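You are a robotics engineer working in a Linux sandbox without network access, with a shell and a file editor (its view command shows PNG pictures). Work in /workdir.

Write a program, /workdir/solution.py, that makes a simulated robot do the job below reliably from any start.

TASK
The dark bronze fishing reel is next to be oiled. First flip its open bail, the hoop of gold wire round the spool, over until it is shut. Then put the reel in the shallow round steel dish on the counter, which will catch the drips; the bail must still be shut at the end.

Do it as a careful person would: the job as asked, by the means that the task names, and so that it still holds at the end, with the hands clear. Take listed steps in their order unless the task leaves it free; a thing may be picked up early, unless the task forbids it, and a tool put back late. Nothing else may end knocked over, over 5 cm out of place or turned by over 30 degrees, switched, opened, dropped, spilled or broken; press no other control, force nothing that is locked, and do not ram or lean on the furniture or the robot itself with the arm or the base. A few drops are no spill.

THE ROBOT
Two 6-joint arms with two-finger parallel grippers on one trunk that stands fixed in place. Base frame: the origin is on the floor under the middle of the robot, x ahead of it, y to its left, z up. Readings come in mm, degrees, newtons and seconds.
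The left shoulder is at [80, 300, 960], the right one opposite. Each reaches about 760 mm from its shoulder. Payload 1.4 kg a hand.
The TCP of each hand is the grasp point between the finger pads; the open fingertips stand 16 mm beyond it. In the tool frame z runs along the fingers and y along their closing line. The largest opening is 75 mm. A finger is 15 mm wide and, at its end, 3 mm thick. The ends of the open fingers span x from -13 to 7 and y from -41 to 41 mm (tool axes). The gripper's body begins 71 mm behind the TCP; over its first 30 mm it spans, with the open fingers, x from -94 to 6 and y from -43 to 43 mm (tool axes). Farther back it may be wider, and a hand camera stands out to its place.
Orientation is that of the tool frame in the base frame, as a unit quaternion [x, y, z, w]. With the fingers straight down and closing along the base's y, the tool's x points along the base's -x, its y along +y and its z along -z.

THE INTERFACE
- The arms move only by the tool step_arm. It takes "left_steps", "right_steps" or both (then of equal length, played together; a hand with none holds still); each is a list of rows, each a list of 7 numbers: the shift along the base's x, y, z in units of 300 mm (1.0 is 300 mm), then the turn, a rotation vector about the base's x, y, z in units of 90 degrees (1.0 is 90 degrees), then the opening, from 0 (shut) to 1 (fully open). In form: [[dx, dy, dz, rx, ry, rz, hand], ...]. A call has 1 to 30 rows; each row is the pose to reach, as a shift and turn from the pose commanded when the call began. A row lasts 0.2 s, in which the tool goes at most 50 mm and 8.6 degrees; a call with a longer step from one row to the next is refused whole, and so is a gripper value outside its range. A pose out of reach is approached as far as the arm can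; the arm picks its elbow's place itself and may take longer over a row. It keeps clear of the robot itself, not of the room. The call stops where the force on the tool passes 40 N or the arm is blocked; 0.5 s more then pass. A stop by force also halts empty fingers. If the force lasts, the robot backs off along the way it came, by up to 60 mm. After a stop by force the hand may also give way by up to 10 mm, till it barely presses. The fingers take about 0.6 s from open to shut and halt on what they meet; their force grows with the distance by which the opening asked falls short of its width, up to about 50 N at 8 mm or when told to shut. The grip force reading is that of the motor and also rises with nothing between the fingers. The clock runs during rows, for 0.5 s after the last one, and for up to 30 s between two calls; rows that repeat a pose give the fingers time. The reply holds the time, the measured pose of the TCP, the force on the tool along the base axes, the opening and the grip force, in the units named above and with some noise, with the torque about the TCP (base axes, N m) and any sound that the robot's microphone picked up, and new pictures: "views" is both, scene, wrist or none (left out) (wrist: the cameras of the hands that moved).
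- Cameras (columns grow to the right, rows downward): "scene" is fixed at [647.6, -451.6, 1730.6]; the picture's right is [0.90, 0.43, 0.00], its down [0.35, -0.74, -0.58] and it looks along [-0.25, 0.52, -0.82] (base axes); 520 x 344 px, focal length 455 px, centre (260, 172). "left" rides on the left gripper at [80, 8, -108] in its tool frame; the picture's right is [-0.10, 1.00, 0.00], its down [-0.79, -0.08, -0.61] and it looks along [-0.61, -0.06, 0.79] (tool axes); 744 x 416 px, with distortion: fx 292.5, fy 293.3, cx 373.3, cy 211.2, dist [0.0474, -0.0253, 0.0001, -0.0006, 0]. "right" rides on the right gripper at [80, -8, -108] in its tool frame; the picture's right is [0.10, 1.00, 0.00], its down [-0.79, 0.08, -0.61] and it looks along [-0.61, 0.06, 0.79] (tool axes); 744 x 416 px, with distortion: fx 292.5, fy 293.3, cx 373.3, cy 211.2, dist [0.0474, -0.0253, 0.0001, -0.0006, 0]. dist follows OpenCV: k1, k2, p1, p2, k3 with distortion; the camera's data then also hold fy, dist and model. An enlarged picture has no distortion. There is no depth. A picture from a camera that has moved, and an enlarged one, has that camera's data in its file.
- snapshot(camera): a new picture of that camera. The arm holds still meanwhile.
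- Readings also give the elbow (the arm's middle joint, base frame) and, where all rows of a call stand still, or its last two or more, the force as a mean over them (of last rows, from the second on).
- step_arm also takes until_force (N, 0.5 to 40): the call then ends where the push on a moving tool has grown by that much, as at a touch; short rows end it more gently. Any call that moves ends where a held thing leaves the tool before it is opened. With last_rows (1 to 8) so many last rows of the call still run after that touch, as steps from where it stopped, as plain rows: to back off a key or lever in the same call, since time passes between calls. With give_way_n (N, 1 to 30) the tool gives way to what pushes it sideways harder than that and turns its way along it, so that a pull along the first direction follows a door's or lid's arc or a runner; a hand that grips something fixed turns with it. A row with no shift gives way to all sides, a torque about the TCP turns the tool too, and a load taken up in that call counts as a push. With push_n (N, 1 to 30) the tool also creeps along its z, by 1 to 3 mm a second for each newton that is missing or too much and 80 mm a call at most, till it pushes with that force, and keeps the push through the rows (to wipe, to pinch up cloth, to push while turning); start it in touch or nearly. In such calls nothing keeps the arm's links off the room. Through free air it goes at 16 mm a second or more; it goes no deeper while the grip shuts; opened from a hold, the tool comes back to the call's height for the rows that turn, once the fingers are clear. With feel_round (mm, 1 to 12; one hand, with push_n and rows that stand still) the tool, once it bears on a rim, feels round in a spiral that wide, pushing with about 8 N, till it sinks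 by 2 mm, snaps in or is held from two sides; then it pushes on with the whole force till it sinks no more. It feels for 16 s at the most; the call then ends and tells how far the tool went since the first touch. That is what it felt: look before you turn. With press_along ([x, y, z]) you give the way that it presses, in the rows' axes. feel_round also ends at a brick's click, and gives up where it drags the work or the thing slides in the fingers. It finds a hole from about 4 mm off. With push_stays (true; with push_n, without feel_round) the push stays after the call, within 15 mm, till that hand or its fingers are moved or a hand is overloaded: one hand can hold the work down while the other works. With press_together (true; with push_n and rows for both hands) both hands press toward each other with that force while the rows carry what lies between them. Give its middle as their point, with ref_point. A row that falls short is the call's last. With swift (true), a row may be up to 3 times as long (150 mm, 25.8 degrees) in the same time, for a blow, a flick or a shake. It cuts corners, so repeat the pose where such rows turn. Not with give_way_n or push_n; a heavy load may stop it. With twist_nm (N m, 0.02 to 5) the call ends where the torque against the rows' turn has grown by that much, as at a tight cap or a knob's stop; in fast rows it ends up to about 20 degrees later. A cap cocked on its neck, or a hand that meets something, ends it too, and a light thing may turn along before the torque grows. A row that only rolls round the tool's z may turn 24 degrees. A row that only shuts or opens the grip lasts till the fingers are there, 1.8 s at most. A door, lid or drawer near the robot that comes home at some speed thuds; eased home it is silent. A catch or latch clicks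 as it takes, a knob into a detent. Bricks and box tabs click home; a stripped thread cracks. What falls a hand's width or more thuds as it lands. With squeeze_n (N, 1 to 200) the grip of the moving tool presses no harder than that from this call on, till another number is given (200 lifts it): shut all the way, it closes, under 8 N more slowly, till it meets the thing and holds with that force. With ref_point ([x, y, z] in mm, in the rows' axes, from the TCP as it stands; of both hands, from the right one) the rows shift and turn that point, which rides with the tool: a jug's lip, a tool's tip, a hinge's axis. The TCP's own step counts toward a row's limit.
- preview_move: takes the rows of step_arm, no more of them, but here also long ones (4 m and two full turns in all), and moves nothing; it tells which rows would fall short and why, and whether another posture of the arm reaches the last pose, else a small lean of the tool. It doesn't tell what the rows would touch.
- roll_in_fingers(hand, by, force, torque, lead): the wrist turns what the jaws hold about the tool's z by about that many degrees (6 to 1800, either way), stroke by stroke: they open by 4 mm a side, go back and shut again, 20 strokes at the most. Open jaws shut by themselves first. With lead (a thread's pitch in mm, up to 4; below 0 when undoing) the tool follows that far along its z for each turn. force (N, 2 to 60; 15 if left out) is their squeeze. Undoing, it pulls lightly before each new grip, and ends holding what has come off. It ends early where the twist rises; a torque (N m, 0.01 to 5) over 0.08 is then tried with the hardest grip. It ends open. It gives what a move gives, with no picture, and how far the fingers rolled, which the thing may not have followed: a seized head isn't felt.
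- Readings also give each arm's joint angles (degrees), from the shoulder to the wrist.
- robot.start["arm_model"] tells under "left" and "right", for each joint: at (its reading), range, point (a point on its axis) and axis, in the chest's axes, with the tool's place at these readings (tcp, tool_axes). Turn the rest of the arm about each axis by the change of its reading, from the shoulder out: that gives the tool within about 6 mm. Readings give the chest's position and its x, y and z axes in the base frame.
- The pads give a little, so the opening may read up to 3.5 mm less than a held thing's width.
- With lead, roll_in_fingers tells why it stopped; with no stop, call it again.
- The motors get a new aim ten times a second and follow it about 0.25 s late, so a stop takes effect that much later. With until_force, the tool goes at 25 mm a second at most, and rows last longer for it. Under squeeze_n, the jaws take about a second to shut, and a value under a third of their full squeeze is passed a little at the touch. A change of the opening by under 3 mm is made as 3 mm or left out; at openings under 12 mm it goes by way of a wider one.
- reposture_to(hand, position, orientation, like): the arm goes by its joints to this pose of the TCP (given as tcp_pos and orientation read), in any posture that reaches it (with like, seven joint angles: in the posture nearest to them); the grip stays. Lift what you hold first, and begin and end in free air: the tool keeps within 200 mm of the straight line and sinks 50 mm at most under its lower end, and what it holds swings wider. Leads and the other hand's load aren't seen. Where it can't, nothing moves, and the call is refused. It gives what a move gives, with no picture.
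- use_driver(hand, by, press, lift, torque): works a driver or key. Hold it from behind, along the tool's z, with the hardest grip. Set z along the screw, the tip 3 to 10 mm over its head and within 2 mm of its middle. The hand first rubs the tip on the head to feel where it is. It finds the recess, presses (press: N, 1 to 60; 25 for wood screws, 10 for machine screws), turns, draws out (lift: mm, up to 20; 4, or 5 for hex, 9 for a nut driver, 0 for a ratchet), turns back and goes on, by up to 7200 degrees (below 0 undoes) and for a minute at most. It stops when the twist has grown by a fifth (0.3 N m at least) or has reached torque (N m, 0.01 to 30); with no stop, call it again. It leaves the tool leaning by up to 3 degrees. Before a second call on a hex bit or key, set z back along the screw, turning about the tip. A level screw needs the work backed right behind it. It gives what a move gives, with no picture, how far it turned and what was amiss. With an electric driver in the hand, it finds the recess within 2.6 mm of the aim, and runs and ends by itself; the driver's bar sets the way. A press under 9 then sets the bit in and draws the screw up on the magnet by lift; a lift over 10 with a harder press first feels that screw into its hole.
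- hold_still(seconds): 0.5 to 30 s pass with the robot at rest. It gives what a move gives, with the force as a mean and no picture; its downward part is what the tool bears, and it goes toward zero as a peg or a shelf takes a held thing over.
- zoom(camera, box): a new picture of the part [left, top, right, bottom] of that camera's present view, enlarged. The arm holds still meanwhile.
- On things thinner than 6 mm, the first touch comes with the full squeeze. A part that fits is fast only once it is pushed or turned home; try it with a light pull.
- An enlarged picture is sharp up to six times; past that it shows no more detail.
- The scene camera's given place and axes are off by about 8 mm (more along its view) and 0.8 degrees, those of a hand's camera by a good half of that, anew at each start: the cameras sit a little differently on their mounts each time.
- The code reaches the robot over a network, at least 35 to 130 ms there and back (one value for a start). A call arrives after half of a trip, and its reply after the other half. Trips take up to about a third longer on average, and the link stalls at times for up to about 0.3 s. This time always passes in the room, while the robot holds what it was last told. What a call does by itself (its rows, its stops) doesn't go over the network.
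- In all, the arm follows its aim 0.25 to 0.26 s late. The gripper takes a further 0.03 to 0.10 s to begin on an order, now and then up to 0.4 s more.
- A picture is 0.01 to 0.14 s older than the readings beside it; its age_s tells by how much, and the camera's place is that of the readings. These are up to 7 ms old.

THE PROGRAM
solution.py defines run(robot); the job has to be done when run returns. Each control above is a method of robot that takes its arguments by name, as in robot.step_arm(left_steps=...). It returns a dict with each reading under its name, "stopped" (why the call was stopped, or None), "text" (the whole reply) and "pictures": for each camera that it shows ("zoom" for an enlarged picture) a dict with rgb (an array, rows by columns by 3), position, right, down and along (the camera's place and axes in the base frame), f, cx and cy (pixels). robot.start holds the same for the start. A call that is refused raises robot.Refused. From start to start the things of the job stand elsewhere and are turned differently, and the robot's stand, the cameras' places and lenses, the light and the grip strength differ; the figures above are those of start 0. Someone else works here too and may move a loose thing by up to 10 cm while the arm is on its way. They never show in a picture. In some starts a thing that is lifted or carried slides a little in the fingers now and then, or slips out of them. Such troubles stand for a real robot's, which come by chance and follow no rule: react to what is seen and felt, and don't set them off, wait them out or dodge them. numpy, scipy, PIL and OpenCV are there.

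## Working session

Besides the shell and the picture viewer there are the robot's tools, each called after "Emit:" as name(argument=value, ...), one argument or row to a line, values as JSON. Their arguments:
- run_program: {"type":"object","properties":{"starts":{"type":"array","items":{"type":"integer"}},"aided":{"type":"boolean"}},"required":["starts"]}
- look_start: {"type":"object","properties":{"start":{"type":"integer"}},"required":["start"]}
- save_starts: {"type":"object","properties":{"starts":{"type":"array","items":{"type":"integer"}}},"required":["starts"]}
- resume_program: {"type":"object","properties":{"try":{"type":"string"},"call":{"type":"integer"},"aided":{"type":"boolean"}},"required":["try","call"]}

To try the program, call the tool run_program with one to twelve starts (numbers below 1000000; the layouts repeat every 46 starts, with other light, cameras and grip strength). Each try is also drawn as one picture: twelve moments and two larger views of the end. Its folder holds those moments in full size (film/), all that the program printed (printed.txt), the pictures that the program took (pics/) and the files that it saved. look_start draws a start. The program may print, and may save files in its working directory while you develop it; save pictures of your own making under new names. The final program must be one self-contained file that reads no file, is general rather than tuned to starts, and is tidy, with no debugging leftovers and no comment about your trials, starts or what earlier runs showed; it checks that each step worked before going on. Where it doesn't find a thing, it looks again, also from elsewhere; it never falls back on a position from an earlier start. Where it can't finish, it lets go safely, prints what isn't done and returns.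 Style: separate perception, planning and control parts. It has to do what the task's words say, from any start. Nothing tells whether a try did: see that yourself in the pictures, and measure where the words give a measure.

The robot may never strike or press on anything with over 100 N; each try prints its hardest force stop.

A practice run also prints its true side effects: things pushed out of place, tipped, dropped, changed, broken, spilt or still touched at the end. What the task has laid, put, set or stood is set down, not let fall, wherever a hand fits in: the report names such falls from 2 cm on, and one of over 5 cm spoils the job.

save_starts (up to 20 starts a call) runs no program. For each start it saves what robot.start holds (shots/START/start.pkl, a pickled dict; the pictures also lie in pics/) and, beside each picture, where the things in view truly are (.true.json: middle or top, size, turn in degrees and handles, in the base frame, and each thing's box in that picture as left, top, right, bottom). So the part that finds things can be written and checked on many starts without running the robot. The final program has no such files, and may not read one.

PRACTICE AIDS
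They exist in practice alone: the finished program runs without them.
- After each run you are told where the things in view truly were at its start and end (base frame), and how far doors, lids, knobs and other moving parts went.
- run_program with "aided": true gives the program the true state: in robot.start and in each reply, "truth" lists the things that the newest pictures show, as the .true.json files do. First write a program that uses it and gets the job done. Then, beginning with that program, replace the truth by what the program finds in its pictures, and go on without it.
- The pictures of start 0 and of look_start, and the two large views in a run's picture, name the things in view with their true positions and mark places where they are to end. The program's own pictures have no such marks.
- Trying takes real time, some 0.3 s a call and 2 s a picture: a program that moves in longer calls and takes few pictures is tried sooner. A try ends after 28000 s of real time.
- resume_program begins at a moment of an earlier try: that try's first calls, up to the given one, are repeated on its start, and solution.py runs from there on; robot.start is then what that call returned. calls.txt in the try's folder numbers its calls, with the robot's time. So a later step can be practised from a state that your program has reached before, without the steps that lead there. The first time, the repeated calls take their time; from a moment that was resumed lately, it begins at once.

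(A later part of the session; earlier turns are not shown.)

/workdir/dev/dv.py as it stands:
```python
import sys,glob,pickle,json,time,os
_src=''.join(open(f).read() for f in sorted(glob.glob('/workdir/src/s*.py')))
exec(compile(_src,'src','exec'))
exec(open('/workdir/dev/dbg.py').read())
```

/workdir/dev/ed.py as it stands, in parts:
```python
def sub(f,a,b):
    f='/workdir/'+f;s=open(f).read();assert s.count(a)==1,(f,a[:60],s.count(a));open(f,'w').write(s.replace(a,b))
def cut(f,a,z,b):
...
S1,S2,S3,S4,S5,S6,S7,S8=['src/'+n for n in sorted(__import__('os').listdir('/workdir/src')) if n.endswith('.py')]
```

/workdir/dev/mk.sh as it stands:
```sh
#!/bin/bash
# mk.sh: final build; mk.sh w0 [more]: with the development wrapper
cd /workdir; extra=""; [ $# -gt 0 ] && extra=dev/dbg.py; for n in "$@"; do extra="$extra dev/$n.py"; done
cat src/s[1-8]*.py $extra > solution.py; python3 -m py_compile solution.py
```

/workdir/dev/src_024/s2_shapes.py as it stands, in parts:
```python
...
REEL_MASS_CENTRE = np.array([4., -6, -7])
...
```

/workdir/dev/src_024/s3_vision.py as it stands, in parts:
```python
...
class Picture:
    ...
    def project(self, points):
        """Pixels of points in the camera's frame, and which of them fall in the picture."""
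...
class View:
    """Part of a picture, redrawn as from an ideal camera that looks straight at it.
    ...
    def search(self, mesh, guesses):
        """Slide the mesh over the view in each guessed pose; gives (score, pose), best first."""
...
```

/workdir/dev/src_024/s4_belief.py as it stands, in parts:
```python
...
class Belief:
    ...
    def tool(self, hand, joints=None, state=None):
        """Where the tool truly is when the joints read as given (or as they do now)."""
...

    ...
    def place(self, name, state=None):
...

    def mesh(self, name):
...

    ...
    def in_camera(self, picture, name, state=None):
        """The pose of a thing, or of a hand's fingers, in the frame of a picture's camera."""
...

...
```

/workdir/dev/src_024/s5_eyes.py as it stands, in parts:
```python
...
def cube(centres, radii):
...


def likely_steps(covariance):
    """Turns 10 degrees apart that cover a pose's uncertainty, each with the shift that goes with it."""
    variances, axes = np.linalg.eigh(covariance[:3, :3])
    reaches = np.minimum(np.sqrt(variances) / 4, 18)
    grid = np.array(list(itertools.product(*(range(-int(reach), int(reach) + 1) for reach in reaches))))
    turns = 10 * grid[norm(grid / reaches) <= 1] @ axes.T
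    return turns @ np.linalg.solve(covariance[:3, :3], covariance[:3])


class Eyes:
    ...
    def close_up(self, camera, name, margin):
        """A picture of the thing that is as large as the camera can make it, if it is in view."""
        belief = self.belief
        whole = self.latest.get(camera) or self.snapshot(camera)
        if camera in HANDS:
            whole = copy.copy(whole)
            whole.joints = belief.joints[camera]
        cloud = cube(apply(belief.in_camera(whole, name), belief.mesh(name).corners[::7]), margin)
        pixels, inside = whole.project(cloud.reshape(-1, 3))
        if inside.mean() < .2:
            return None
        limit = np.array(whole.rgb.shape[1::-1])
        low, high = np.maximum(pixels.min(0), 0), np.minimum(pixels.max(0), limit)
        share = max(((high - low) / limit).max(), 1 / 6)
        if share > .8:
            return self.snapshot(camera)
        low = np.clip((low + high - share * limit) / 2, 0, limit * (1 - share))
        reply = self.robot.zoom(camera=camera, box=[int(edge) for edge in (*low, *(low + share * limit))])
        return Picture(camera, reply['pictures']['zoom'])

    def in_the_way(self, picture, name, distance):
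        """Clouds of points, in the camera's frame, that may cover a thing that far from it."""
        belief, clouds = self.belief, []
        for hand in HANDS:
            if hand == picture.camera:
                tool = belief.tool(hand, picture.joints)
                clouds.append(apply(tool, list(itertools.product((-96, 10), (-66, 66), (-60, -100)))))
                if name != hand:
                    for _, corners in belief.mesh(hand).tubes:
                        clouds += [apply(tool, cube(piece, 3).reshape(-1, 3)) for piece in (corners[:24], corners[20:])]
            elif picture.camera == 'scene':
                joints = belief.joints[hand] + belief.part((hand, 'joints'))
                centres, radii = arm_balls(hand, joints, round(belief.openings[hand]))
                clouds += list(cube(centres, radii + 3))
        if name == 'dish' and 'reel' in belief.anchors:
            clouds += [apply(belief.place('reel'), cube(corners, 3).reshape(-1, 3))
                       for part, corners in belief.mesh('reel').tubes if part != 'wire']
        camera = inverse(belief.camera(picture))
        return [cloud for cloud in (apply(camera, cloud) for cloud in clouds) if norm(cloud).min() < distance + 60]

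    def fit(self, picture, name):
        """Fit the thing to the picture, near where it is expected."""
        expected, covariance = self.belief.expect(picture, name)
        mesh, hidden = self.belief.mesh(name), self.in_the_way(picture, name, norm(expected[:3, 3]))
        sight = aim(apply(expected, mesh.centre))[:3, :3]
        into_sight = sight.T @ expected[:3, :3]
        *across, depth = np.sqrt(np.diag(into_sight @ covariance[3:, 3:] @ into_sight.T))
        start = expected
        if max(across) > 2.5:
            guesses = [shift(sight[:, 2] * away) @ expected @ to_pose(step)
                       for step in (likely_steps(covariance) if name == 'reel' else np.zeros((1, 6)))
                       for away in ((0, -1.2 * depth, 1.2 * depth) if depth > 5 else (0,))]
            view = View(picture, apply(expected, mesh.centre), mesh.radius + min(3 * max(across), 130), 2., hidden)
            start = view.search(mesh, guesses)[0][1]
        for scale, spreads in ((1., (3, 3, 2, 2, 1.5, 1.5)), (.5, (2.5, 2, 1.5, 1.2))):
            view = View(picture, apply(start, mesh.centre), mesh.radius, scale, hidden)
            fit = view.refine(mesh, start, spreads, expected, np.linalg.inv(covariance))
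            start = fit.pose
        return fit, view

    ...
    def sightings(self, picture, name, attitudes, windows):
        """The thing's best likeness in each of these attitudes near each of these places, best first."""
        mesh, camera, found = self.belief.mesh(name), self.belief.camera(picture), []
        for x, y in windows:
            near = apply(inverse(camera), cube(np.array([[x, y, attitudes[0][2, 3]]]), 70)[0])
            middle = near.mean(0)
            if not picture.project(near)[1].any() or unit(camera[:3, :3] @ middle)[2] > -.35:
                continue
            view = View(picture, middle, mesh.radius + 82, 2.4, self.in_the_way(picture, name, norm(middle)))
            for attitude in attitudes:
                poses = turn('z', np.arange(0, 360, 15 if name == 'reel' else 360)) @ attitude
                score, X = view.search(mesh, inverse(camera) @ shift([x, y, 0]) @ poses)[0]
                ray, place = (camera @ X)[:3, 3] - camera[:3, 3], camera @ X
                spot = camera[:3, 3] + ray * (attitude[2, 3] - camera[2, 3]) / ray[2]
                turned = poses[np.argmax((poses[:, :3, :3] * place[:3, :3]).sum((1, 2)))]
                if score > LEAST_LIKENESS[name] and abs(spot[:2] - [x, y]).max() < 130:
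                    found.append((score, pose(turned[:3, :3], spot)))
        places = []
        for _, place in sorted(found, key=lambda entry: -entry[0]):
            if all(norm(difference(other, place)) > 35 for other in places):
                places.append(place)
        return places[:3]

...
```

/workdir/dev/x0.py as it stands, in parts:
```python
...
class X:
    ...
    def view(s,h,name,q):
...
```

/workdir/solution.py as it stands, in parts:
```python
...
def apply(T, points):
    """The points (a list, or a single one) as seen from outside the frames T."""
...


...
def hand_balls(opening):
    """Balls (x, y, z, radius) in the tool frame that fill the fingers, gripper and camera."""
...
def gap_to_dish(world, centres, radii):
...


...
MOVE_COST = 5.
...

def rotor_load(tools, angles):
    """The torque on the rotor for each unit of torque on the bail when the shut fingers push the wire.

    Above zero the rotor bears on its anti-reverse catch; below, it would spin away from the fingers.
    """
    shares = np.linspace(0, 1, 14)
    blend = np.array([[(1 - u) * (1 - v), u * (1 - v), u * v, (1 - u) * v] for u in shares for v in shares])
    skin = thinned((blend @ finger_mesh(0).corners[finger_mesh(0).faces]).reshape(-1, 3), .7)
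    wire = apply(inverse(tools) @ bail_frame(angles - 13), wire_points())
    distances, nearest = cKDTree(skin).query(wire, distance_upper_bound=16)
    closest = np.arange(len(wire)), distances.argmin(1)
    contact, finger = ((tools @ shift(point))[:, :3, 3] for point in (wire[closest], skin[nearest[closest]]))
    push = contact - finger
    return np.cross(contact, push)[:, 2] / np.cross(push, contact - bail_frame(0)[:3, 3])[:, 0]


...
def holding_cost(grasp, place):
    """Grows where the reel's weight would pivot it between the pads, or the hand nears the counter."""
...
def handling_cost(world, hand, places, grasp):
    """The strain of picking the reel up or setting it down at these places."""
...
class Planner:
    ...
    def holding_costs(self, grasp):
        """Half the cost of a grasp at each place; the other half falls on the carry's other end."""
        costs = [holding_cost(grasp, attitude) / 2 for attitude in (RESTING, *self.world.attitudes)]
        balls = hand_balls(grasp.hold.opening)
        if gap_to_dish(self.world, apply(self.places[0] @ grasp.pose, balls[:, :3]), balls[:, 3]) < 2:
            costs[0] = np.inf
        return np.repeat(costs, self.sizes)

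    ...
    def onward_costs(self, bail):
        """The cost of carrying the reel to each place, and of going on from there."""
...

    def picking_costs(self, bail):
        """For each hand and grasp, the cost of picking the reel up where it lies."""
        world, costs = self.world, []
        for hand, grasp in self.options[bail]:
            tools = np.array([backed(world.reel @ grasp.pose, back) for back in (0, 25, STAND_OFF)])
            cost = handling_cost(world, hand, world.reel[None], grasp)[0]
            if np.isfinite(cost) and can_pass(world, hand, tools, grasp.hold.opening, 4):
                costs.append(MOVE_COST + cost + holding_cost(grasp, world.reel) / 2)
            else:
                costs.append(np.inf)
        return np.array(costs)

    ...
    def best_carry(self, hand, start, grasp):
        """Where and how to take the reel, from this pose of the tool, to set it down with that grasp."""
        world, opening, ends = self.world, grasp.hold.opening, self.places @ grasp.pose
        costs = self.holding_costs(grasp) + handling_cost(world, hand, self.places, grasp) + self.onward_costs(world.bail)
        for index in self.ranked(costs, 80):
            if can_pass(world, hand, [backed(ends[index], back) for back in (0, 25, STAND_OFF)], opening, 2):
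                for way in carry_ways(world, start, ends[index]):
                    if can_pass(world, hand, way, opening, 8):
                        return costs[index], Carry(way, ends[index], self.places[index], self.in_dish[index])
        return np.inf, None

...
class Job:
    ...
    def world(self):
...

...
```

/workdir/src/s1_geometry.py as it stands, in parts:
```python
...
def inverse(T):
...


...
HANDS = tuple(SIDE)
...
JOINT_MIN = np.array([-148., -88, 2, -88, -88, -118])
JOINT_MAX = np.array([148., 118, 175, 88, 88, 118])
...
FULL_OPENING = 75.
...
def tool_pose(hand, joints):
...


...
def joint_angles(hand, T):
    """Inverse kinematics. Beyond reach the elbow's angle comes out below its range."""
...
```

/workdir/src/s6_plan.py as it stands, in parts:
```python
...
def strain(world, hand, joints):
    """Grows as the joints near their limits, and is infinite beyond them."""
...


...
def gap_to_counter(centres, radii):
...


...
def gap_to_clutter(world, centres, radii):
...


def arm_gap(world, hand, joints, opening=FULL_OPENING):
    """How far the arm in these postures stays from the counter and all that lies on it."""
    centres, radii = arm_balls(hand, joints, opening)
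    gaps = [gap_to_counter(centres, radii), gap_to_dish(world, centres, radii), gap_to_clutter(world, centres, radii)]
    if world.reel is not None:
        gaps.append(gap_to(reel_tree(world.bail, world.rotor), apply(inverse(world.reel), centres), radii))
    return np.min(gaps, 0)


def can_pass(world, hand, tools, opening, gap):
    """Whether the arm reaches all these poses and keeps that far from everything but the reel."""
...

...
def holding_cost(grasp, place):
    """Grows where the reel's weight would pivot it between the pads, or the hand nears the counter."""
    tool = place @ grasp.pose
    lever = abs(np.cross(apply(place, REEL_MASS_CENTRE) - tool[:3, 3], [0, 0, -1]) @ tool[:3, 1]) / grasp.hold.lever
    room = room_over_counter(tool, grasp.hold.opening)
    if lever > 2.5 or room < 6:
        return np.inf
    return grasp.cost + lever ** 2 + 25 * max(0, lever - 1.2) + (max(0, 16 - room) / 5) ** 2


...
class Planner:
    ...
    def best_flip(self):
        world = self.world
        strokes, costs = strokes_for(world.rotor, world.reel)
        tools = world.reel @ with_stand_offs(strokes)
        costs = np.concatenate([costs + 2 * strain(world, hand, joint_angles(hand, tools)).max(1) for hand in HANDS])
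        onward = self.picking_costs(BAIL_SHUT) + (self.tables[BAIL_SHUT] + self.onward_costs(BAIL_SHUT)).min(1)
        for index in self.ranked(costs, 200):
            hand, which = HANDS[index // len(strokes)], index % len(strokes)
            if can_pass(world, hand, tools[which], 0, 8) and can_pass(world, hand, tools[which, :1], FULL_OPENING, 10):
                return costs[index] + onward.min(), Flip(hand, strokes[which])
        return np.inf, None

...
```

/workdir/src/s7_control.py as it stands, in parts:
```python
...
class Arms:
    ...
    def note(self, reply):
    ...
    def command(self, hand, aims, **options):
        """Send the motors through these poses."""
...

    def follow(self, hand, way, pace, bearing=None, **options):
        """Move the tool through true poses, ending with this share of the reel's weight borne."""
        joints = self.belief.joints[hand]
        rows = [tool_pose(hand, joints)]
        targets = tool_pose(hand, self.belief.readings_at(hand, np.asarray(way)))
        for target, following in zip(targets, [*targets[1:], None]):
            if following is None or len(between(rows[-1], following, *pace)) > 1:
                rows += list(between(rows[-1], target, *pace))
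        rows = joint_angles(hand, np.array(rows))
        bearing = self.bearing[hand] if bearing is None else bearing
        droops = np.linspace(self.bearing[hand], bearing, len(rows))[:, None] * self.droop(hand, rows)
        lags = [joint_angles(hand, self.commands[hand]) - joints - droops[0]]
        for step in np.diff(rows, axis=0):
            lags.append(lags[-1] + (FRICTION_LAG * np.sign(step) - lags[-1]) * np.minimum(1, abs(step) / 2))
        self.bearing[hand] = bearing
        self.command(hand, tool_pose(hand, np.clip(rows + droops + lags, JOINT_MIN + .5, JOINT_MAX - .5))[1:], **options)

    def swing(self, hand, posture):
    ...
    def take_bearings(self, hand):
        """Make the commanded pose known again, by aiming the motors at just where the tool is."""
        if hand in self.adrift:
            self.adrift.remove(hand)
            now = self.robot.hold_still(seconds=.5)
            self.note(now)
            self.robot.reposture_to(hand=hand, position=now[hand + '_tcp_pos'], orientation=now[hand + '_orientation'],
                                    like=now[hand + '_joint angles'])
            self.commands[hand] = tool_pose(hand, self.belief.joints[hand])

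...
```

```bash
cd /workdir; cat src/s8*.py
```

```text
# ======================================================================================
# The job
# ======================================================================================

MOST_STEPS, MOST_REPEATS = 20, 4
EMPTY = 4.  # shut fingers that are no farther apart hold nothing
OVERLOOK = np.array([0., 10, 70, 80, 0, 0])  # a posture high over all things, the camera facing the counter
UNMOVED = {'reel': (.3, .3, .7, .7, .7, .2), 'dish': (0, 0, 0, .7, .7, 0)}
NUDGED = {'reel': (1, 1, 4, 4, 4, .7), 'dish': (0, 0, 0, 3, 3, 0)}
SETTLED, SLID = (2, 4, 2, 1, 1, 1), (12, 12, 12, 5, 3, 5)  # of the reel in the fingers, in tool axes


class Job:
    """Surveys the counter, takes the best step, and goes on so until the job is seen to be done."""

    def __init__(self, robot):
        self.robot, self.belief = robot, Belief()
        self.arms, self.eyes = Arms(robot, self.belief), Eyes(robot, self.belief)
        self.strip, self.farthest, self.attitudes, self.visited, self.setbacks = None, 0., [RESTING], [], 0
        self.engaged = None  # the hand that has reached in, and the opening with which it gets out
        self.grasp = None

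    # ---- Knowing the state of things

    def world(self):
        belief = self.belief
        offsets = {hand: belief.part((hand, 'joints')) for hand in HANDS}
        leeway = 5 if belief.holder else min(2 + self.setbacks, 5)
        return World(belief.place('reel'), belief.bail, belief.rotor, self.attitudes, self.visited,
                     belief.place('dish'), self.strip, self.farthest, offsets, leeway)

    def planner(self):
        return Planner(self.world(), self.setbacks)

    def check_on(self, name, *cameras):
        """Whether one of the cameras sees the thing where it is believed to be."""
        self.belief.doubt(name, UNMOVED[name])
        return any(self.eyes.look(camera, name) for camera in cameras)

    def locate(self, name):
        """Look where the thing was, then all over the counter, then from above with each free hand."""
        belief, arms = self.belief, self.arms
        if name in belief.anchors and self.check_on(name, 'scene') or self.eyes.find('scene', name):
            return True
        for hand in HANDS:
            if hand != belief.holder:
                for yaw in (-12, -42):
                    arms.swing(hand, OVERLOOK + [yaw * SIDE[hand], 0, 0, 0, 0, 0])
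                    found = name in belief.anchors and self.check_on(name, hand) or self.eyes.find(hand, name)
                    if found:
                        break
                arms.swing(hand, PARKED[hand])
                if found:
                    return True
        return False

    def survey(self):
        """With both hands out of the way, make sure of the reel, its bail and the dish."""
        belief = self.belief
        for hand in HANDS:
            self.park(hand)
        if not self.locate('reel'):
            raise Setback('the reel is not to be seen')
        if not self.locate('dish') and 'dish' not in belief.anchors:
            raise Setback('the dish is not to be seen')
        self.strip = self.strip or self.eyes.plain_strip()
        reel = belief.place('reel')
        points = apply(reel, belief.mesh('reel').corners)
        self.farthest, self.attitudes = max(self.farthest, points[:, 0].max()), [RESTING]
        if angle_between(reel[2, :3], RESTING[2, :3]) > 30 and gap_to_dish(self.world(), points, 0) > 0:
            self.attitudes.append(shift(reel[:3, 3] * [-1, -1, 0]) @ reel)
        for hand in sorted(HANDS, key=lambda hand: -SIDE[hand] * reel[1, 3]):
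            if not self.eyes.bail_seen:
                yaw = heading(reel[:3, 3] - ARM_ROOT[hand])
                self.inspect(hand, 'reel', OVERLOOK + [yaw, 0, 0, 0, 0, 0])
                self.park(hand)

    def inspect(self, hand, name, near):
        """Look closely at a thing with the hand's camera, from a posture near the given one."""
        belief = self.belief
        postures = viewpoints(self.world(), hand, apply(belief.place(name), belief.mesh(name).corners[::20]), near)
        if not len(postures):
            raise Setback(f'there is no place from which to look at the {name}')
        self.travel(hand, postures[9 * self.setbacks % len(postures)])
        if not (self.check_on(name, hand) or self.eyes.find(hand, name) or self.check_on(name, 'scene')):
            raise Setback(f'the {name} is not where it was')

    def choose_step(self):
        """Plan, let the hand that is to act look closely, and plan again with what it has seen."""
        informed = set()
        while True:
            step = self.planner().next_step()[1]
            if step is None:
                raise Setback('neither hand gets at the reel')
            if step.hand in informed:
                return step
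            informed.add(step.hand)
            if isinstance(step, Move) and step.carry.into_dish:
                self.inspect(step.hand, 'dish', joint_angles(step.hand, backed(step.carry.end, STAND_OFF)))
            tool = self.belief.place('reel') @ (step.stroke[0] if isinstance(step, Flip) else step.grasp.pose)
            self.inspect(step.hand, 'reel', joint_angles(step.hand, backed(tool, STAND_OFF)))

    # ---- Getting about

    def travel(self, hand, posture):
        """Take the arm along a free way to a posture, the other arm being parked."""
        if abs(posture - PARKED[hand]).max() > 0:
            self.park(HANDS[hand == HANDS[0]])
        way = route(self.world(), hand, self.arms.posture(hand), posture, self.arms.grips[hand])
        if way is None:
            raise Setback('there is no free way for the arm')
        self.arms.follow(hand, tool_pose(hand, way), FAST)
        self.arms.rest()

    def park(self, hand):
        if abs(self.arms.posture(hand) - PARKED[hand]).max() < 8:
            return
        if self.strip:
            self.travel(hand, PARKED[hand])
        else:
            tool = self.belief.tool(hand)
            self.arms.follow(hand, [shift([-30, 0, max(0, COUNTER + 100 - tool[2, 3])]) @ tool], FAST)
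            self.arms.swing(hand, PARKED[hand])
        self.arms.take_bearings(hand)
        if self.arms.grips[hand] < FULL_OPENING - 5:
            self.arms.set_grip(hand, FULL_OPENING)

    def reach_in(self, hand, goal, opening):
        """Bring the tool straight in to a pose in the reel's frame, after a last look at the reel."""
        belief, arms = self.belief, self.arms
        if 0 < opening < FULL_OPENING:
            arms.set_grip(hand, opening)
        self.travel(hand, joint_angles(hand, backed(belief.place('reel') @ goal, STAND_OFF)))
        if not self.check_on('reel', hand, 'scene'):
            self.eyes.find(hand, 'reel')
            raise Setback('the reel is not where it was')
        if opening == 0:
            arms.set_grip(hand, 0)
        self.engaged, self.eyes.bail_seen = (hand, opening), False
        for back in (25, 0):
            tool = backed(belief.place('reel') @ goal, back)
            arms.follow(hand, [tool], SLOW)
            arms.settle(hand, tool)

    def back_out(self):
        """Let go, and draw the fingers straight back from the reel."""
        belief, arms, (hand, opening) = self.belief, self.arms, self.engaged
        arms.set_grip(hand, opening)
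        belief.doubt('reel', NUDGED['reel'])
        arms.follow(hand, [backed(belief.tool(hand), STAND_OFF)], SLOW, bearing=0.)
        self.engaged = None

    # ---- Acting on the reel

    def flip(self, hand, stroke):
        self.reach_in(hand, stroke[0], 0)
        self.arms.follow(hand, self.belief.place('reel') @ stroke[1:], SLOW)
        self.belief.bail = BAIL_SHUT

    def pick_up(self, hand, grasp):
        belief, arms = self.belief, self.arms
        self.reach_in(hand, grasp.pose, grasp.hold.opening)
        reel = belief.place('reel')
        arms.set_grip(hand, 0)
        if abs(belief.openings[hand] - grasp.hold.width) > 5:
            raise Setback('the fingers missed their hold')
        self.grasp = grasp
        belief.assume('reel', reel, (2, 2, 2, 1, 1, 1), holder=hand)
        self.lift(hand)

    def lift(self, hand):
        """Take up the reel's weight, and raise it to the height for carrying."""
        belief, tool = self.belief, self.belief.tool(hand)
        height = gap_to_counter(apply(belief.place('reel'), belief.mesh('reel').corners), 0)
        self.arms.follow(hand, [raised(tool, 3)], SLOW, bearing=1.)
        self.arms.settle(hand, raised(tool, CARRY_HEIGHT - height), tolerance=13, pace=CARRYING)

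    def still_holds(self, hand):
        """Feel and see how the reel now sits in the fingers; tells whether it is still held well."""
        belief = self.belief
        self.arms.rest()
        if abs(belief.openings[hand] - self.grasp.hold.width) > 6:
            return False
        belief.doubt('reel', SETTLED)
        if self.eyes.look(hand, 'reel'):
            return True
        belief.doubt('reel', SLID)
        return any(self.eyes.look(camera, 'reel', margin=35) for camera in (hand, 'scene'))

    def deliver(self, hand):
        """Carry the reel to the best place, and lower it once it is seen to hover over that."""
        belief, arms = self.belief, self.arms
        if hand in arms.adrift and belief.openings[hand] > EMPTY:
            arms.take_bearings(hand)
            self.lift(hand)
        for legs in range(5):
            if not self.still_holds(hand):
                self.put_down(hand)
                raise Setback('the reel has slipped')
            carry = self.planner().carry_in_hand(hand, belief.tool(hand), self.grasp)
            if carry is None:
                break
            if legs and len(between(belief.tool(hand), carry.way[-1], 25, 10)) == 1:
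                return self.set_down(hand, carry)
            arms.follow(hand, carry.way, CARRYING)
            arms.rest()
            if carry.into_dish and not (self.check_on('dish', hand, 'scene') or self.eyes.find(hand, 'dish')):
                self.locate('dish')
        self.put_down(hand)
        raise Setback('no place was found to which the reel can be carried')

    def set_down(self, hand, carry):
        self.arms.follow(hand, carry.way, CARRYING)
        self.arms.follow(hand, [raised(carry.end, 12)], SLOW)
        self.arms.settle(hand, raised(carry.end, 12), tolerance=.9)
        self.belief.doubt('dish', NUDGED['dish'])
        self.let_go(hand, carry.end, carry.target)
        self.visited.append(carry.target)

    def put_down(self, hand):
        """Set down whatever the fingers still hold right where it is."""
        belief, tool = self.belief, self.belief.tool(hand)
        reel = tool @ inverse(self.grasp.pose)
        height = gap_to_counter(apply(reel, belief.mesh('reel').corners), 0)
        if belief.openings[hand] > EMPTY:
            self.let_go(hand, raised(tool, -height), raised(reel, -height))
        else:
            self.arms.lose_bearings(hand)
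            self.arms.take_bearings(hand)
        belief.assume('reel', raised(reel, -height), ANY_WAY_UP)

    def let_go(self, hand, tool, place):
        """Lower the reel till its weight is off the hand, then open and stay with it as it settles."""
        arms = self.arms
        arms.follow(hand, [tool], SLOW)
        arms.go_limp(hand, pressing=3)
        arms.go_limp(hand)
        self.belief.assume('reel', place, (3, 3, 4, 7, 7, 2))
        arms.set_grip(hand, self.grasp.hold.opening)
        arms.settle(hand, tool, tolerance=5)

    # ---- The whole

    def left_to_do(self):
        if not self.strip:
            return ['finding the reel and the dish']
        world = self.world()
        return ([] if world.bail == BAIL_SHUT else ['shutting the bail']) + (
            [] if lies_in_dish(world) else ['putting the reel in the dish'])

    def advance(self):
        """Take one step; tells whether it turned out that none was left."""
        belief = self.belief
        if belief.holder:
            self.deliver(belief.holder)
        if self.engaged:
            self.back_out()
        self.survey()
        if not self.left_to_do():
            return True
        step = self.choose_step()
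        if isinstance(step, Flip):
            self.flip(step.hand, step.stroke)
        else:
            self.pick_up(step.hand, step.grasp)
        return False

    def give_up(self):
        with contextlib.suppress(Setback, self.robot.Refused):
            if self.belief.holder:
                self.put_down(self.belief.holder)
            if self.engaged:
                self.back_out()
            for hand in HANDS:
                self.park(hand)
        print('Not done:', ' and '.join(self.left_to_do()) or 'making sure that the reel lies in the dish')


def run(robot):
    job, troubles = Job(robot), []
    for _ in range(MOST_STEPS):
        try:
            if job.advance():
                print('Done: the bail is shut and the reel lies in the dish.')
                return
            troubles.clear()
        except (Setback, robot.Refused) as setback:
            print('Setback:', setback)
            job.setbacks += 1
            troubles.append(str(setback))
            if troubles.count(troubles[-1]) == MOST_REPEATS:
                break
    job.give_up()
```

```bash
cd /workdir; cp -r src dev/src_025; cat dev/ed.py; cat > /tmp/e.py <<'EOF'
exec(open('dev/ed.py').read())
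sub(S6,'''def rotor_load(tools, angles):''','''def room_beside_dish(world, tools, opening):
    balls = hand_balls(opening)
    return gap_to_dish(world, apply(tools, balls[:, :3]), balls[:, 3])


def crowding(world, tools, opening):
    """Grows as a hand with these poses nears the dish."""
    return (np.maximum(0, 14 - room_beside_dish(world, tools, opening)) / 5) ** 2


def rotor_load(tools, angles):''')
sub(S6,'''        balls = hand_balls(grasp.hold.opening)
        if gap_to_dish(self.world, apply(self.places[0] @ grasp.pose, balls[:, :3]), balls[:, 3]) < 2:
''','''        if room_beside_dish(self.world, self.places[0] @ grasp.pose, grasp.hold.opening) < 2:
''')
sub(S6,'''                costs.append(MOVE_COST + cost + holding_cost(grasp, world.reel) / 2)
''','''                costs.append(MOVE_COST + cost + holding_cost(grasp, world.reel) / 2
                             + crowding(world, tools, grasp.hold.opening).max())
''')
sub(S6,'''        costs = self.holding_costs(grasp) + handling_cost(world, hand, self.places, grasp) + self.onward_costs(world.bail)
''','''        costs = (self.holding_costs(grasp) + handling_cost(world, hand, self.places, grasp)
                 + np.where(self.in_dish, 0, crowding(world, ends, opening)) + self.onward_costs(world.bail))
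''')
EOF
python3 /tmp/e.py; dev/mk.sh; awk 'length>115{print FILENAME":"FNR": "length}' src/*.py; python3 -m pyflakes solution.py 2>&1 | head; python3 - <<'EOF'
import re,ast
s=open('/workdir/solution.py').read()
t=ast.parse(s)
names=set()
for n in ast.walk(t):
    if isinstance(n,(ast.FunctionDef,ast.ClassDef)): names.add(n.name)
    if isinstance(n,ast.Name) and isinstance(n.ctx,ast.Store): names.add(n.id)
    if isinstance(n,ast.Attribute) and isinstance(n.ctx,ast.Store): names.add(n.attr)
    if isinstance(n,ast.arg): names.add(n.arg)
for n in sorted(names):
    if len(re.findall(r'\b'+n+r'\b',s))<2: print('once',n)
EOF
cat dev/p3.py; cat dev/k1.py; cat dev/w1.py
```

```text
def sub(f,a,b):
    f='/workdir/'+f;s=open(f).read();assert s.count(a)==1,(f,a[:60],s.count(a));open(f,'w').write(s.replace(a,b))
def cut(f,a,z,b):
    f='/workdir/'+f;s=open(f).read();assert s.count(a)==1,(f,a,s.count(a));i=s.index(a);j=s.index(z,i+1) if z else len(s);open(f,'w').write(s[:i]+b+s[j:])
S1,S2,S3,S4,S5,S6,S7,S8=['src/'+n for n in sorted(__import__('os').listdir('/workdir/src')) if n.endswith('.py')]
src/s5_eyes.py:72: 120
src/s6_plan.py:63: 118
src/s6_plan.py:262: 116
src/s6_plan.py:397: 117
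src/s6_plan.py:401: 119
src/s7_control.py:76: 121
src/s7_control.py:112: 119
python3.13: No module named pyflakes
exec(open('/workdir/dev/p1.py').read().split("if __name__")[0])
def rest_at(T,att,rng,s=1):
    return shift([*(T[:2,3]+rng.normal(0,4*s,2)),0])@turn('z',heading(T[:3,2])-heading(att[:3,2])+rng.normal(0,2.5*s))@att
def trial(s,seed,mode):
    rng=np.random.default_rng([s,seed]);w=world(s)
    w=w._replace(offsets={h:rng.normal(*ERRORS[h,'joints']) for h in HANDS},reel=rest_at(w.reel,RESTING,rng))
    tag=''
    if 'm' in mode:
        while True:
            d=rng.uniform(-100,100,2)
            if 40<norm(d)<100 and w.reel[0,3]+d[0]>w.strip[0]+40 and w.reel[0,3]+d[0]<w.strip[1]+30 and norm(w.reel[:2,3]+d-w.dish[:2,3])>140: break
        w=w._replace(reel=shift([*d,0])@w.reel)
    if 'r' in mode: w=w._replace(rotor=int(rng.uniform(-180,180)))
    if 't' in mode:
        att=TOPPLED[rng.integers(len(TOPPLED))];p=[np.clip(w.reel[0,3]-50,w.strip[0]+70,w.strip[1]-20),w.reel[1,3],0]
        att=raised(att,-gap_to_counter(apply(att,np.concatenate([c for n,c in reel_mesh(0,w.rotor).tubes if n not in('bail','wire')])),0))
        w=w._replace(reel=shift(p)@turn('z',rng.uniform(0,360))@att,attitudes=[RESTING,att],bail=int(rng.choice([0,118])));tag='roll%d b%d '%(heading(-att[2,:3]),w.bail)
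    w=w._replace(farthest=max(w.farthest,apply(w.reel,reel_mesh(118,0).corners)[:,0].max()))
    out=['%d: %d,%d,%d r%d %s'%(s,*w.reel[:2,3],heading(w.reel[:3,2]),w.rotor,tag)];setbacks=0;n=0
    while n<9:
        c,st=Planner(w._replace(leeway=min(5,2+setbacks)),setbacks).next_step()
        if st is None or not np.isfinite(c):
            out.append('none');setbacks+=1
            if setbacks>2: break
            continue
        n+=1;out.append(describe(w,st).split('->')[0])
        if isinstance(st,Flip): w=w._replace(bail=0);continue
        tool=raised(w.reel@st.grasp.pose,30);held=w._replace(reel=tool@to_pose(rng.normal(0,[2.5,2.5,2.5,2,1,2]))@inverse(st.grasp.pose),leeway=5)
        carry=Planner(held,setbacks).carry_in_hand(st.hand,tool,st.grasp)
        if carry is None: out.append('putdown');setbacks+=1;continue
        if carry.into_dish: return True,n,setbacks,' '.join(out)
        up=angle_between(carry.target[2,:3],RESTING[2,:3])<5
        w=w._replace(visited=w.visited+[carry.target],reel=rest_at(carry.target,RESTING if up else w.attitudes[1],rng),attitudes=[RESTING] if up else w.attitudes);out[-1]+='>%d,%d,%d'%(*w.reel[:2,3],heading(w.reel[:3,2]))
    return False,n,setbacks,' '.join(out)
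if __name__=='__main__':
    from multiprocessing import Pool
    all_strokes(0);all_grasps(0,0);all_grasps(118,0)
    jobs=[(s,k,sys.argv[3] if len(sys.argv)>3 else '') for s in eval(sys.argv[1]) for k in eval(sys.argv[2])]
    with Pool(2) as p: res=p.starmap(trial,jobs,1)
    for r in res:
        if not r[0] or r[2] or r[1]>3 or len(sys.argv)>4: print('OK ' if r[0] else 'BAD',r[3][:190])
    print(sum(r[0] for r in res),'of',len(res),'steps',np.mean([r[1] for r in res]),'setbacks',sum(r[2] for r in res))
KINDS=['slip','slip','slide','slide','dish','reel']

# ---------------------------------------------------------------- trouble injected to test the recovery
import zlib
PLAN={}
_init=Job.__init__
def _init2(self,robot):
    _init(self,robot);p=robot.start['pictures']['scene']['position']
    self.rng=np.random.default_rng(zlib.crc32(repr((p,robot.start['left_tcp_pos'])).encode()))
    PLAN['kind']=KINDS[self.rng.integers(len(KINDS))];PLAN['n']=0;SUMMARY.append('['+PLAN['kind']+']');JOB.append(self)
JOB=[];Job.__init__=_init2
_follow=Arms.follow
def _follow2(self,hand,way,pace,*a,**k):
    job=JOB[0];kind=PLAN['kind']
    if pace==CARRYING and len(way)>4 and not PLAN['n'] and kind in('slip','slide'):
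        PLAN['n']=1;m=int(job.rng.integers(2,len(way)-1));_follow(self,hand,way[:m],pace);note('INJECT',kind)
        g=self.belief.openings[hand]
        try:
            if kind=='slip': self.command(hand,[self.commands[hand]]*8,squeeze_n=1)
            else:
                self.command(hand,[self.commands[hand]]*2,squeeze_n=5 if g>30 else 3)
        finally: self.note(self.robot.step_arm(**{hand+'_steps':[[0,0,0,0,0,0,0]]*3},squeeze_n=200));note('opening',g,self.belief.openings[hand])
        return _follow(self,hand,way[m:],pace)
    return _follow(self,hand,way,pace,*a,**k)
Arms.follow=_follow2
def _displace(job,name):
    a=job.rng.uniform(0,6.28);d=job.rng.uniform(30,100)*np.array([np.cos(a),np.sin(a),0]);PLAN['n']=1;note('INJECT',name,d)
    job.belief.anchors[name]=shift(d)@job.belief.anchors[name]
_pick=Job.pick_up
def _pick2(self,hand,grasp):
    if PLAN['kind']=='dish' and not PLAN['n'] and self.belief.bail==0: _displace(self,'dish')
    return _pick(self,hand,grasp)
Job.pick_up=_pick2
_check=Job.check_on
def _check2(self,name,*cams):
    if PLAN['kind']=='reel' and not PLAN['n'] and name=='reel' and len(cams)==2 and not self.belief.holder: _displace(self,'reel')
    return _check(self,name,*cams)
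Job.check_on=_check2
```

```bash
cd /workdir; head -30 dev/p1.py; export OMP_NUM_THREADS=1; time timeout 560 python3 dev/p3.py "range(46)" "range(1)"
```

```text
exec(open('/workdir/dev/dv.py').read())
FRONT=dict(enumerate([469,341,328,336,387,357,350,350,354,346,495,317,357,449,343,390,337,347,433,329,465,344,573,510,316,541,338,556,342,339,519,352,406,338,356,350,433,513,340,373,353,357,476,412,346,548]))
def world(s):
    Q,D=layout(s);Q=shift([*Q[:2,3],0])@turn('z',heading(Q[:3,2]))@RESTING
    return World(Q,118,0,[RESTING],[],shift(D),(FRONT[s],FRONT[s]+248),apply(Q,reel_mesh(118,0).corners)[:,0].max(),{h:ERRORS[h,'joints'][0] for h in HANDS},2)
def describe(w,st):
    T=w.reel@(st.stroke[0] if isinstance(st,Flip) else st.grasp.pose);d=-T[:3,2]
    az=(heading(d)-heading(w.reel[:3,2])+180)%360-180;s='%s(%d,%d'%(st.hand[0],az,np.degrees(np.arcsin(d[2])))
    if isinstance(st,Flip): return 'F'+s+')'
    return ('U' if st.grasp.hold.width==11 else 'T' if st.grasp.hold.width<30 else 'S' if apply(st.grasp.pose,[-7,0,2])[2]<30 else 'L')+s+' s%.1f)->'%sag(st.hand,joint_angles(st.hand,T),apply(w.reel,REEL_MASS_CENTRE))+('dish' if st.carry.into_dish else '%d,%d,%d'%(*st.carry.target[:2,3],heading(st.carry.target[:3,2])))
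def play(w):
    out=[];t=time.time()
    for k in range(7):
        c,st=Planner(w,0).next_step()
        if st is None or not np.isfinite(c): out.append('STUCK');break
        out.append('%.1f '%c+describe(w,st))
        if isinstance(st,Flip): w=w._replace(bail=0)
        elif st.carry.into_dish: break
        else:
            w=w._replace(reel=st.carry.target)
            if angle_between(w.reel[2,:3],RESTING[2,:3])<5: w=w._replace(attitudes=[RESTING])
    return ' | '.join(out)+' %ds'%(time.time()-t)
if __name__=='__main__':
  for s in eval(sys.argv[1]):
    w=world(s);print(s,'%d,%d,%d'%(*w.reel[:2,3],heading(w.reel[:3,2])),play(w),flush=True)
OK  22: 668,110,-37 r0  Tl(179,17 s6.2)>637,3,-45 Sr(-97,25 s7.5)>675,-302,-117 Fr(-50,1) Lr(-64,40 s7.0)
OK  27: 676,171,-38 r0  Tl(179,17 s5.6)>625,51,-48 Sr(-97,25 s7.7)>623,-44,-104 Fr(-50,1) Lr(-64,40 s7.4)
46 of 46 steps 2.391304347826087 setbacks 0
real	3m51.407s
user	7m8.741s
sys	0m7.009s
```

```bash
cd /workdir; cat > /tmp/e.py <<'EOF'
exec(open('dev/ed.py').read())
sub(S5,'''                        clouds += [apply(tool, cube(piece, 3).reshape(-1, 3)) for piece in (corners[:24], corners[20:])]
''','''                        clouds += [apply(tool, padded(piece, 3)) for piece in (corners[:24], corners[20:])]
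''')
sub(S5,'''def likely_steps(covariance):''','''def padded(points, margin):
    return cube(points, margin).reshape(-1, 3)


def likely_steps(covariance):''')
sub(S5,'''cloud = cube(apply(belief.in_camera(whole, name), belief.mesh(name).corners[::7]), margin)
        pixels, inside = whole.project(cloud.reshape(-1, 3))''','''cloud = apply(belief.in_camera(whole, name), belief.mesh(name).corners[::7])
        pixels, inside = whole.project(padded(cloud, margin))''')
sub(S5,"apply(belief.place('reel'), cube(corners, 3).reshape(-1, 3))","apply(belief.place('reel'), padded(corners, 3))")
sub(S5,"near = apply(inverse(camera), cube(np.array([[x, y, attitudes[0][2, 3]]]), 70)[0])","near = apply(inverse(camera), padded(np.array([[x, y, attitudes[0][2, 3]]]), 70))")
sub(S5,'''            view = View(picture, apply(expected, mesh.centre), mesh.radius + min(3 * max(across), 130), 2., hidden)
            start = view.search(mesh, guesses)[0][1]
''','''            radius = mesh.radius + min(3 * max(across), 130)
            start = View(picture, apply(expected, mesh.centre), radius, 2., hidden).search(mesh, guesses)[0][1]
''')
sub(S6,'''    gaps = [gap_to_counter(centres, radii), gap_to_dish(world, centres, radii), gap_to_clutter(world, centres, radii)]
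''','''    gaps = [gap_to_counter(centres, radii), gap_to_dish(world, centres, radii),
            gap_to_clutter(world, centres, radii)]
''')
sub(S6,'''        costs = np.concatenate([costs + 2 * strain(world, hand, joint_angles(hand, tools)).max(1) for hand in HANDS])
''','''        costs = np.concatenate([costs + 2 * strain(world, hand, joint_angles(hand, tools)).max(1)
                                for hand in HANDS])
''')
sub(S6,'''            if can_pass(world, hand, tools[which], 0, 8) and can_pass(world, hand, tools[which, :1], FULL_OPENING, 10):
''','''            way = tools[which]
            if can_pass(world, hand, way, 0, 8) and can_pass(world, hand, way[:1], FULL_OPENING, 10):
''')
sub(S6,'''    lever = abs(np.cross(apply(place, REEL_MASS_CENTRE) - tool[:3, 3], [0, 0, -1]) @ tool[:3, 1]) / grasp.hold.lever
''','''    moment = np.cross(apply(place, REEL_MASS_CENTRE) - tool[:3, 3], [0, 0, -1])
    lever = abs(moment @ tool[:3, 1]) / grasp.hold.lever
''')
sub(S7,'''        self.command(hand, tool_pose(hand, np.clip(rows + droops + lags, JOINT_MIN + .5, JOINT_MAX - .5))[1:], **options)
''','''        aims = np.clip(rows + droops + lags, JOINT_MIN + .5, JOINT_MAX - .5)
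        self.command(hand, tool_pose(hand, aims[1:]))
''')
sub(S7,"def follow(self, hand, way, pace, bearing=None, **options):","def follow(self, hand, way, pace, bearing=None):")
sub(S7,'''            self.robot.reposture_to(hand=hand, position=now[hand + '_tcp_pos'], orientation=now[hand + '_orientation'],
                                    like=now[hand + '_joint angles'])
''','''            self.robot.reposture_to(hand=hand, position=now[hand + '_tcp_pos'],
                                    orientation=now[hand + '_orientation'], like=now[hand + '_joint angles'])
''')
EOF
python3 /tmp/e.py; grep -n "options" src/s7*.py src/s8*.py; cat dev/w0.py; cat dev/dbg.py | head -120; awk 'length>112{print FILENAME":"FNR": "length}' src/*.py
```

```text
src/s7_control.py:44:    def command(self, hand, aims, **options):
src/s7_control.py:54:            reply = self.robot.step_arm(**{hand + '_steps': steps}, **options)

# ---------------------------------------------------------------- development wrapper
IMS=[];LOG=[];CALLS=[];NOTES=[]
def note(*a): NOTES.append(' '.join(map(str,a)))
class Spy:
    def __init__(s,r): s.r=r;s.start=r.start;s.Refused=r.Refused;s.truth=r.start.get('truth');s.n=0;s.t=0;CALLS.append(('start',{},{a:b for a,b in r.start.items() if a!='pictures'}))
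    def __getattr__(s,k):
        f=getattr(s.r,k)
        def g(*a,**kw):
            o=f(*a,**kw);s.n+=1;s.t=o.get('t',s.t);CALLS.append((k,kw,{a:b for a,b in o.items() if a!='pictures'}))
            if o.get('pictures'): s.truth=o.get('truth')
            if o.get('stopped'): note('STOP',s.n,o['stopped'])
            for l in o['text'].split('\n'):
                if 'out of reach' in l or 'sound' in l or 'heard' in l: note('  !',s.n,l[:150])
            return o
        return g
_fit=Eyes.fit
def _fit2(self,picture,name):
    b=copy.deepcopy(self.belief);fit,v=_fit(self,picture,name);LOG.append((picture.camera,picture.data,name,b,self.robot.truth))
    IMS.append(overlay(v,self.belief.mesh(name),fit.pose,f'{len(IMS)} {picture.camera} {name} {fit.quality:.2f} {fit.seen:.0f}',240));self.last=fit;return fit,v
Eyes.fit=_fit2
_study=Eyes.study
def _study2(self,picture,name,*a):
    was=self.bail_seen;self.bail_seen=False;before=self.belief.place(name) if name in self.belief.anchors else None
    ok=_study(self,picture,name,*a);b=self.belief;t=self.robot.truth;e=''
    if name=='reel' and true_reel(t) is not None: e=f'err {difference(true_reel(t),b.place(name))} {true_parts(t).get("ba")} {true_parts(t).get("ro")}'
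    if name=='dish' and true_dish(t) is not None: e=f'err {b.place(name)[:3,3]-true_dish(t)}'
    note(f'   #{len(IMS)-1} c{self.robot.n} {picture.camera} {name} {self.last.quality:.2f} {self.last.seen:.0f}','ok' if ok else 'FAIL',(f'bail {b.bail} {b.rotor}' if self.bail_seen else ''),'d',difference(before,b.place(name)) if before is not None else '',e)
    self.bail_seen|=was;return ok
Eyes.study=_study2
def _trace(cls,name,show=lambda *a:''):
    f=getattr(cls,name)
    def g(self,*a,**k):
        note(f'c{self.robot.n} t{self.robot.t:.0f} {name}',show(self,*a))
        try: return f(self,*a,**k)
        except Setback as e:
            if not hasattr(e,'noted'): e.noted=1;note('SETBACK',e)
            raise
    setattr(cls,name,g)
def _dir(T): d=-(RESTING@T)[:3,2];return '(%d,%d)'%(heading(d),np.degrees(np.arcsin(d[2])))
SUMMARY=[]
def _s(x): SUMMARY.append(x);return x
_trace(Job,'survey');_trace(Job,'inspect',lambda s,h,n,q:h+' '+n);_trace(Job,'flip',lambda s,h,st:_s('F'+h[0]+_dir(st[0])))
_trace(Job,'pick_up',lambda s,h,g:_s(('U' if g.hold.width==11 else 'T' if g.hold.width<30 else 'S' if apply(g.pose,[-7,0,2])[2]<30 else 'L')+h[0]+_dir(g.pose)))
_trace(Job,'deliver');_trace(Job,'set_down',lambda s,h,c:(c.target[:3,3],difference(s.belief.tool(h),c.end)));_trace(Job,'put_down');_trace(Job,'back_out');_trace(Job,'choose_step');_trace(Eyes,'find',lambda s,c,n:c+' '+n)
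_run=run
def run(robot):
    r=Spy(robot);t=time.process_time()
    try: _run(r)
    finally:
        print(*SUMMARY,'calls',r.n,'t',round(r.t),'cpu',round(time.process_time()-t),'fails',sum('FAIL' in n for n in NOTES))
        open('notes.txt','w').write('\n'.join(NOTES)+'\n')
        pickle.dump(CALLS,open('calls.pkl','wb'))
        for k in range(0,len(IMS),30): sheet(IMS[k:k+30],6,f'fits{k//30}.png')
        pickle.dump([(a,b,c,d.__dict__,e) for a,b,c,d,e in LOG],open('log.pkl','wb'))

import pickle,time
np.set_printoptions(precision=1,suppress=True,linewidth=200)
def true_reel(truth):
    T={x['name'].replace('bronze reel','').strip():x for x in truth or []}
    if 'rotor' not in T: return None
    Z=-unit(T['rotor']['axis']);o=np.array(T['rotor']['pivot'])
    if 'crank' in T: Y=-np.array(T['crank']['axis']);X=np.cross(Y,Z)
    elif 'grip' in T: Y=np.array(T['grip']['axis']);X=np.cross(Y,Z)
    elif '' in T:
        X=unit(np.array(T['']['centre'])-o);X=unit(X-Z*(X@Z));X=Rotation.from_rotvec(-Z*np.arctan2(3.5,39.3)).apply(X);Y=np.cross(Z,X)
    else: return None
    U,_,V=np.linalg.svd(np.c_[X,Y,Z]);return pose(U@V,o)
def true_dish(truth):
    D=[x['centre'] for x in truth or [] if 'dish' in x['name']]
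    return np.array([D[0][0],D[0][1],D[0][2]-11.]) if D else None
def true_parts(truth): return {x['name'].replace('bronze reel ','')[:2]:x['now'] for x in truth or [] if 'now' in x}
def layout(s):
    import glob,json
    t=[]
    for f in glob.glob(f'/workdir/shots/{s}/pics/*.true.json'):
        d=json.load(open(f));t+=d if isinstance(d,list) else d['things']
    return true_reel(t),true_dish(t)
def overlay(v,m,X,txt='',size=300):
    X=inverse(v.frame)@X;i,n,L,_=v.outline(m,X);P=apply(X,m.points[i]);D=m.pieces[i]@X[:3,:3].T/4;k=size/v.size
    o=(255*(v.rgb[:,:,::-1]/max(v.rgb.max(),1))**.7).astype(np.uint8);o[~v.valid]//=2;o=np.ascontiguousarray(cv2.resize(o,(size,size),interpolation=cv2.INTER_AREA))
    f=lambda P:np.round(((v.pixels(P)+.5)*k-.5)*16).astype(int)
    for a,b in zip(f(P-D),f(P+D)): cv2.line(o,tuple(a),tuple(b),(0,255,0),1,cv2.LINE_AA,4)
    cv2.putText(o,txt,(3,14),0,.45,(0,0,255),1,cv2.LINE_AA)
    return o
def sheet(ims,nc,name='/workdir/viz/a.png'):
    ims=list(ims)
    while len(ims)%nc: ims.append(ims[0]*0)
    cv2.imwrite(name,np.vstack([np.hstack(ims[i:i+nc]) for i in range(0,len(ims),nc)]))
src/s2_shapes.py:141: 113
src/s3_vision.py:209: 114
src/s5_eyes.py:85: 115
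src/s5_eyes.py:171: 114
src/s6_plan.py:124: 113
src/s6_plan.py:210: 114
src/s6_plan.py:223: 115
src/s6_plan.py:227: 114
src/s6_plan.py:279: 113
src/s8_job.py:83: 115
```

```bash
cd /workdir; cat > /tmp/e.py <<'EOF'
exec(open('dev/ed.py').read())
sub(S7,"def command(self, hand, aims, **options):","def command(self, hand, aims):")
sub(S7,"self.robot.step_arm(**{hand + '_steps': steps}, **options)","self.robot.step_arm(**{hand + '_steps': steps})")
cut('dev/w1.py',"        try:\n            if kind=='slip'","        finally:","""        plain=self.robot.step_arm;self.robot.step_arm=lambda **kw:plain(**kw,squeeze_n=1 if kind=='slip' else 5 if g>30 else 3)
        try: self.command(hand,[self.commands[hand]]*(8 if kind=='slip' else 2))
""")
sub('dev/w1.py',"        finally: self.note(","        finally: del self.robot.step_arm;self.note(")
EOF
python3 /tmp/e.py; dev/mk.sh w0
```

```text
(no output)
```

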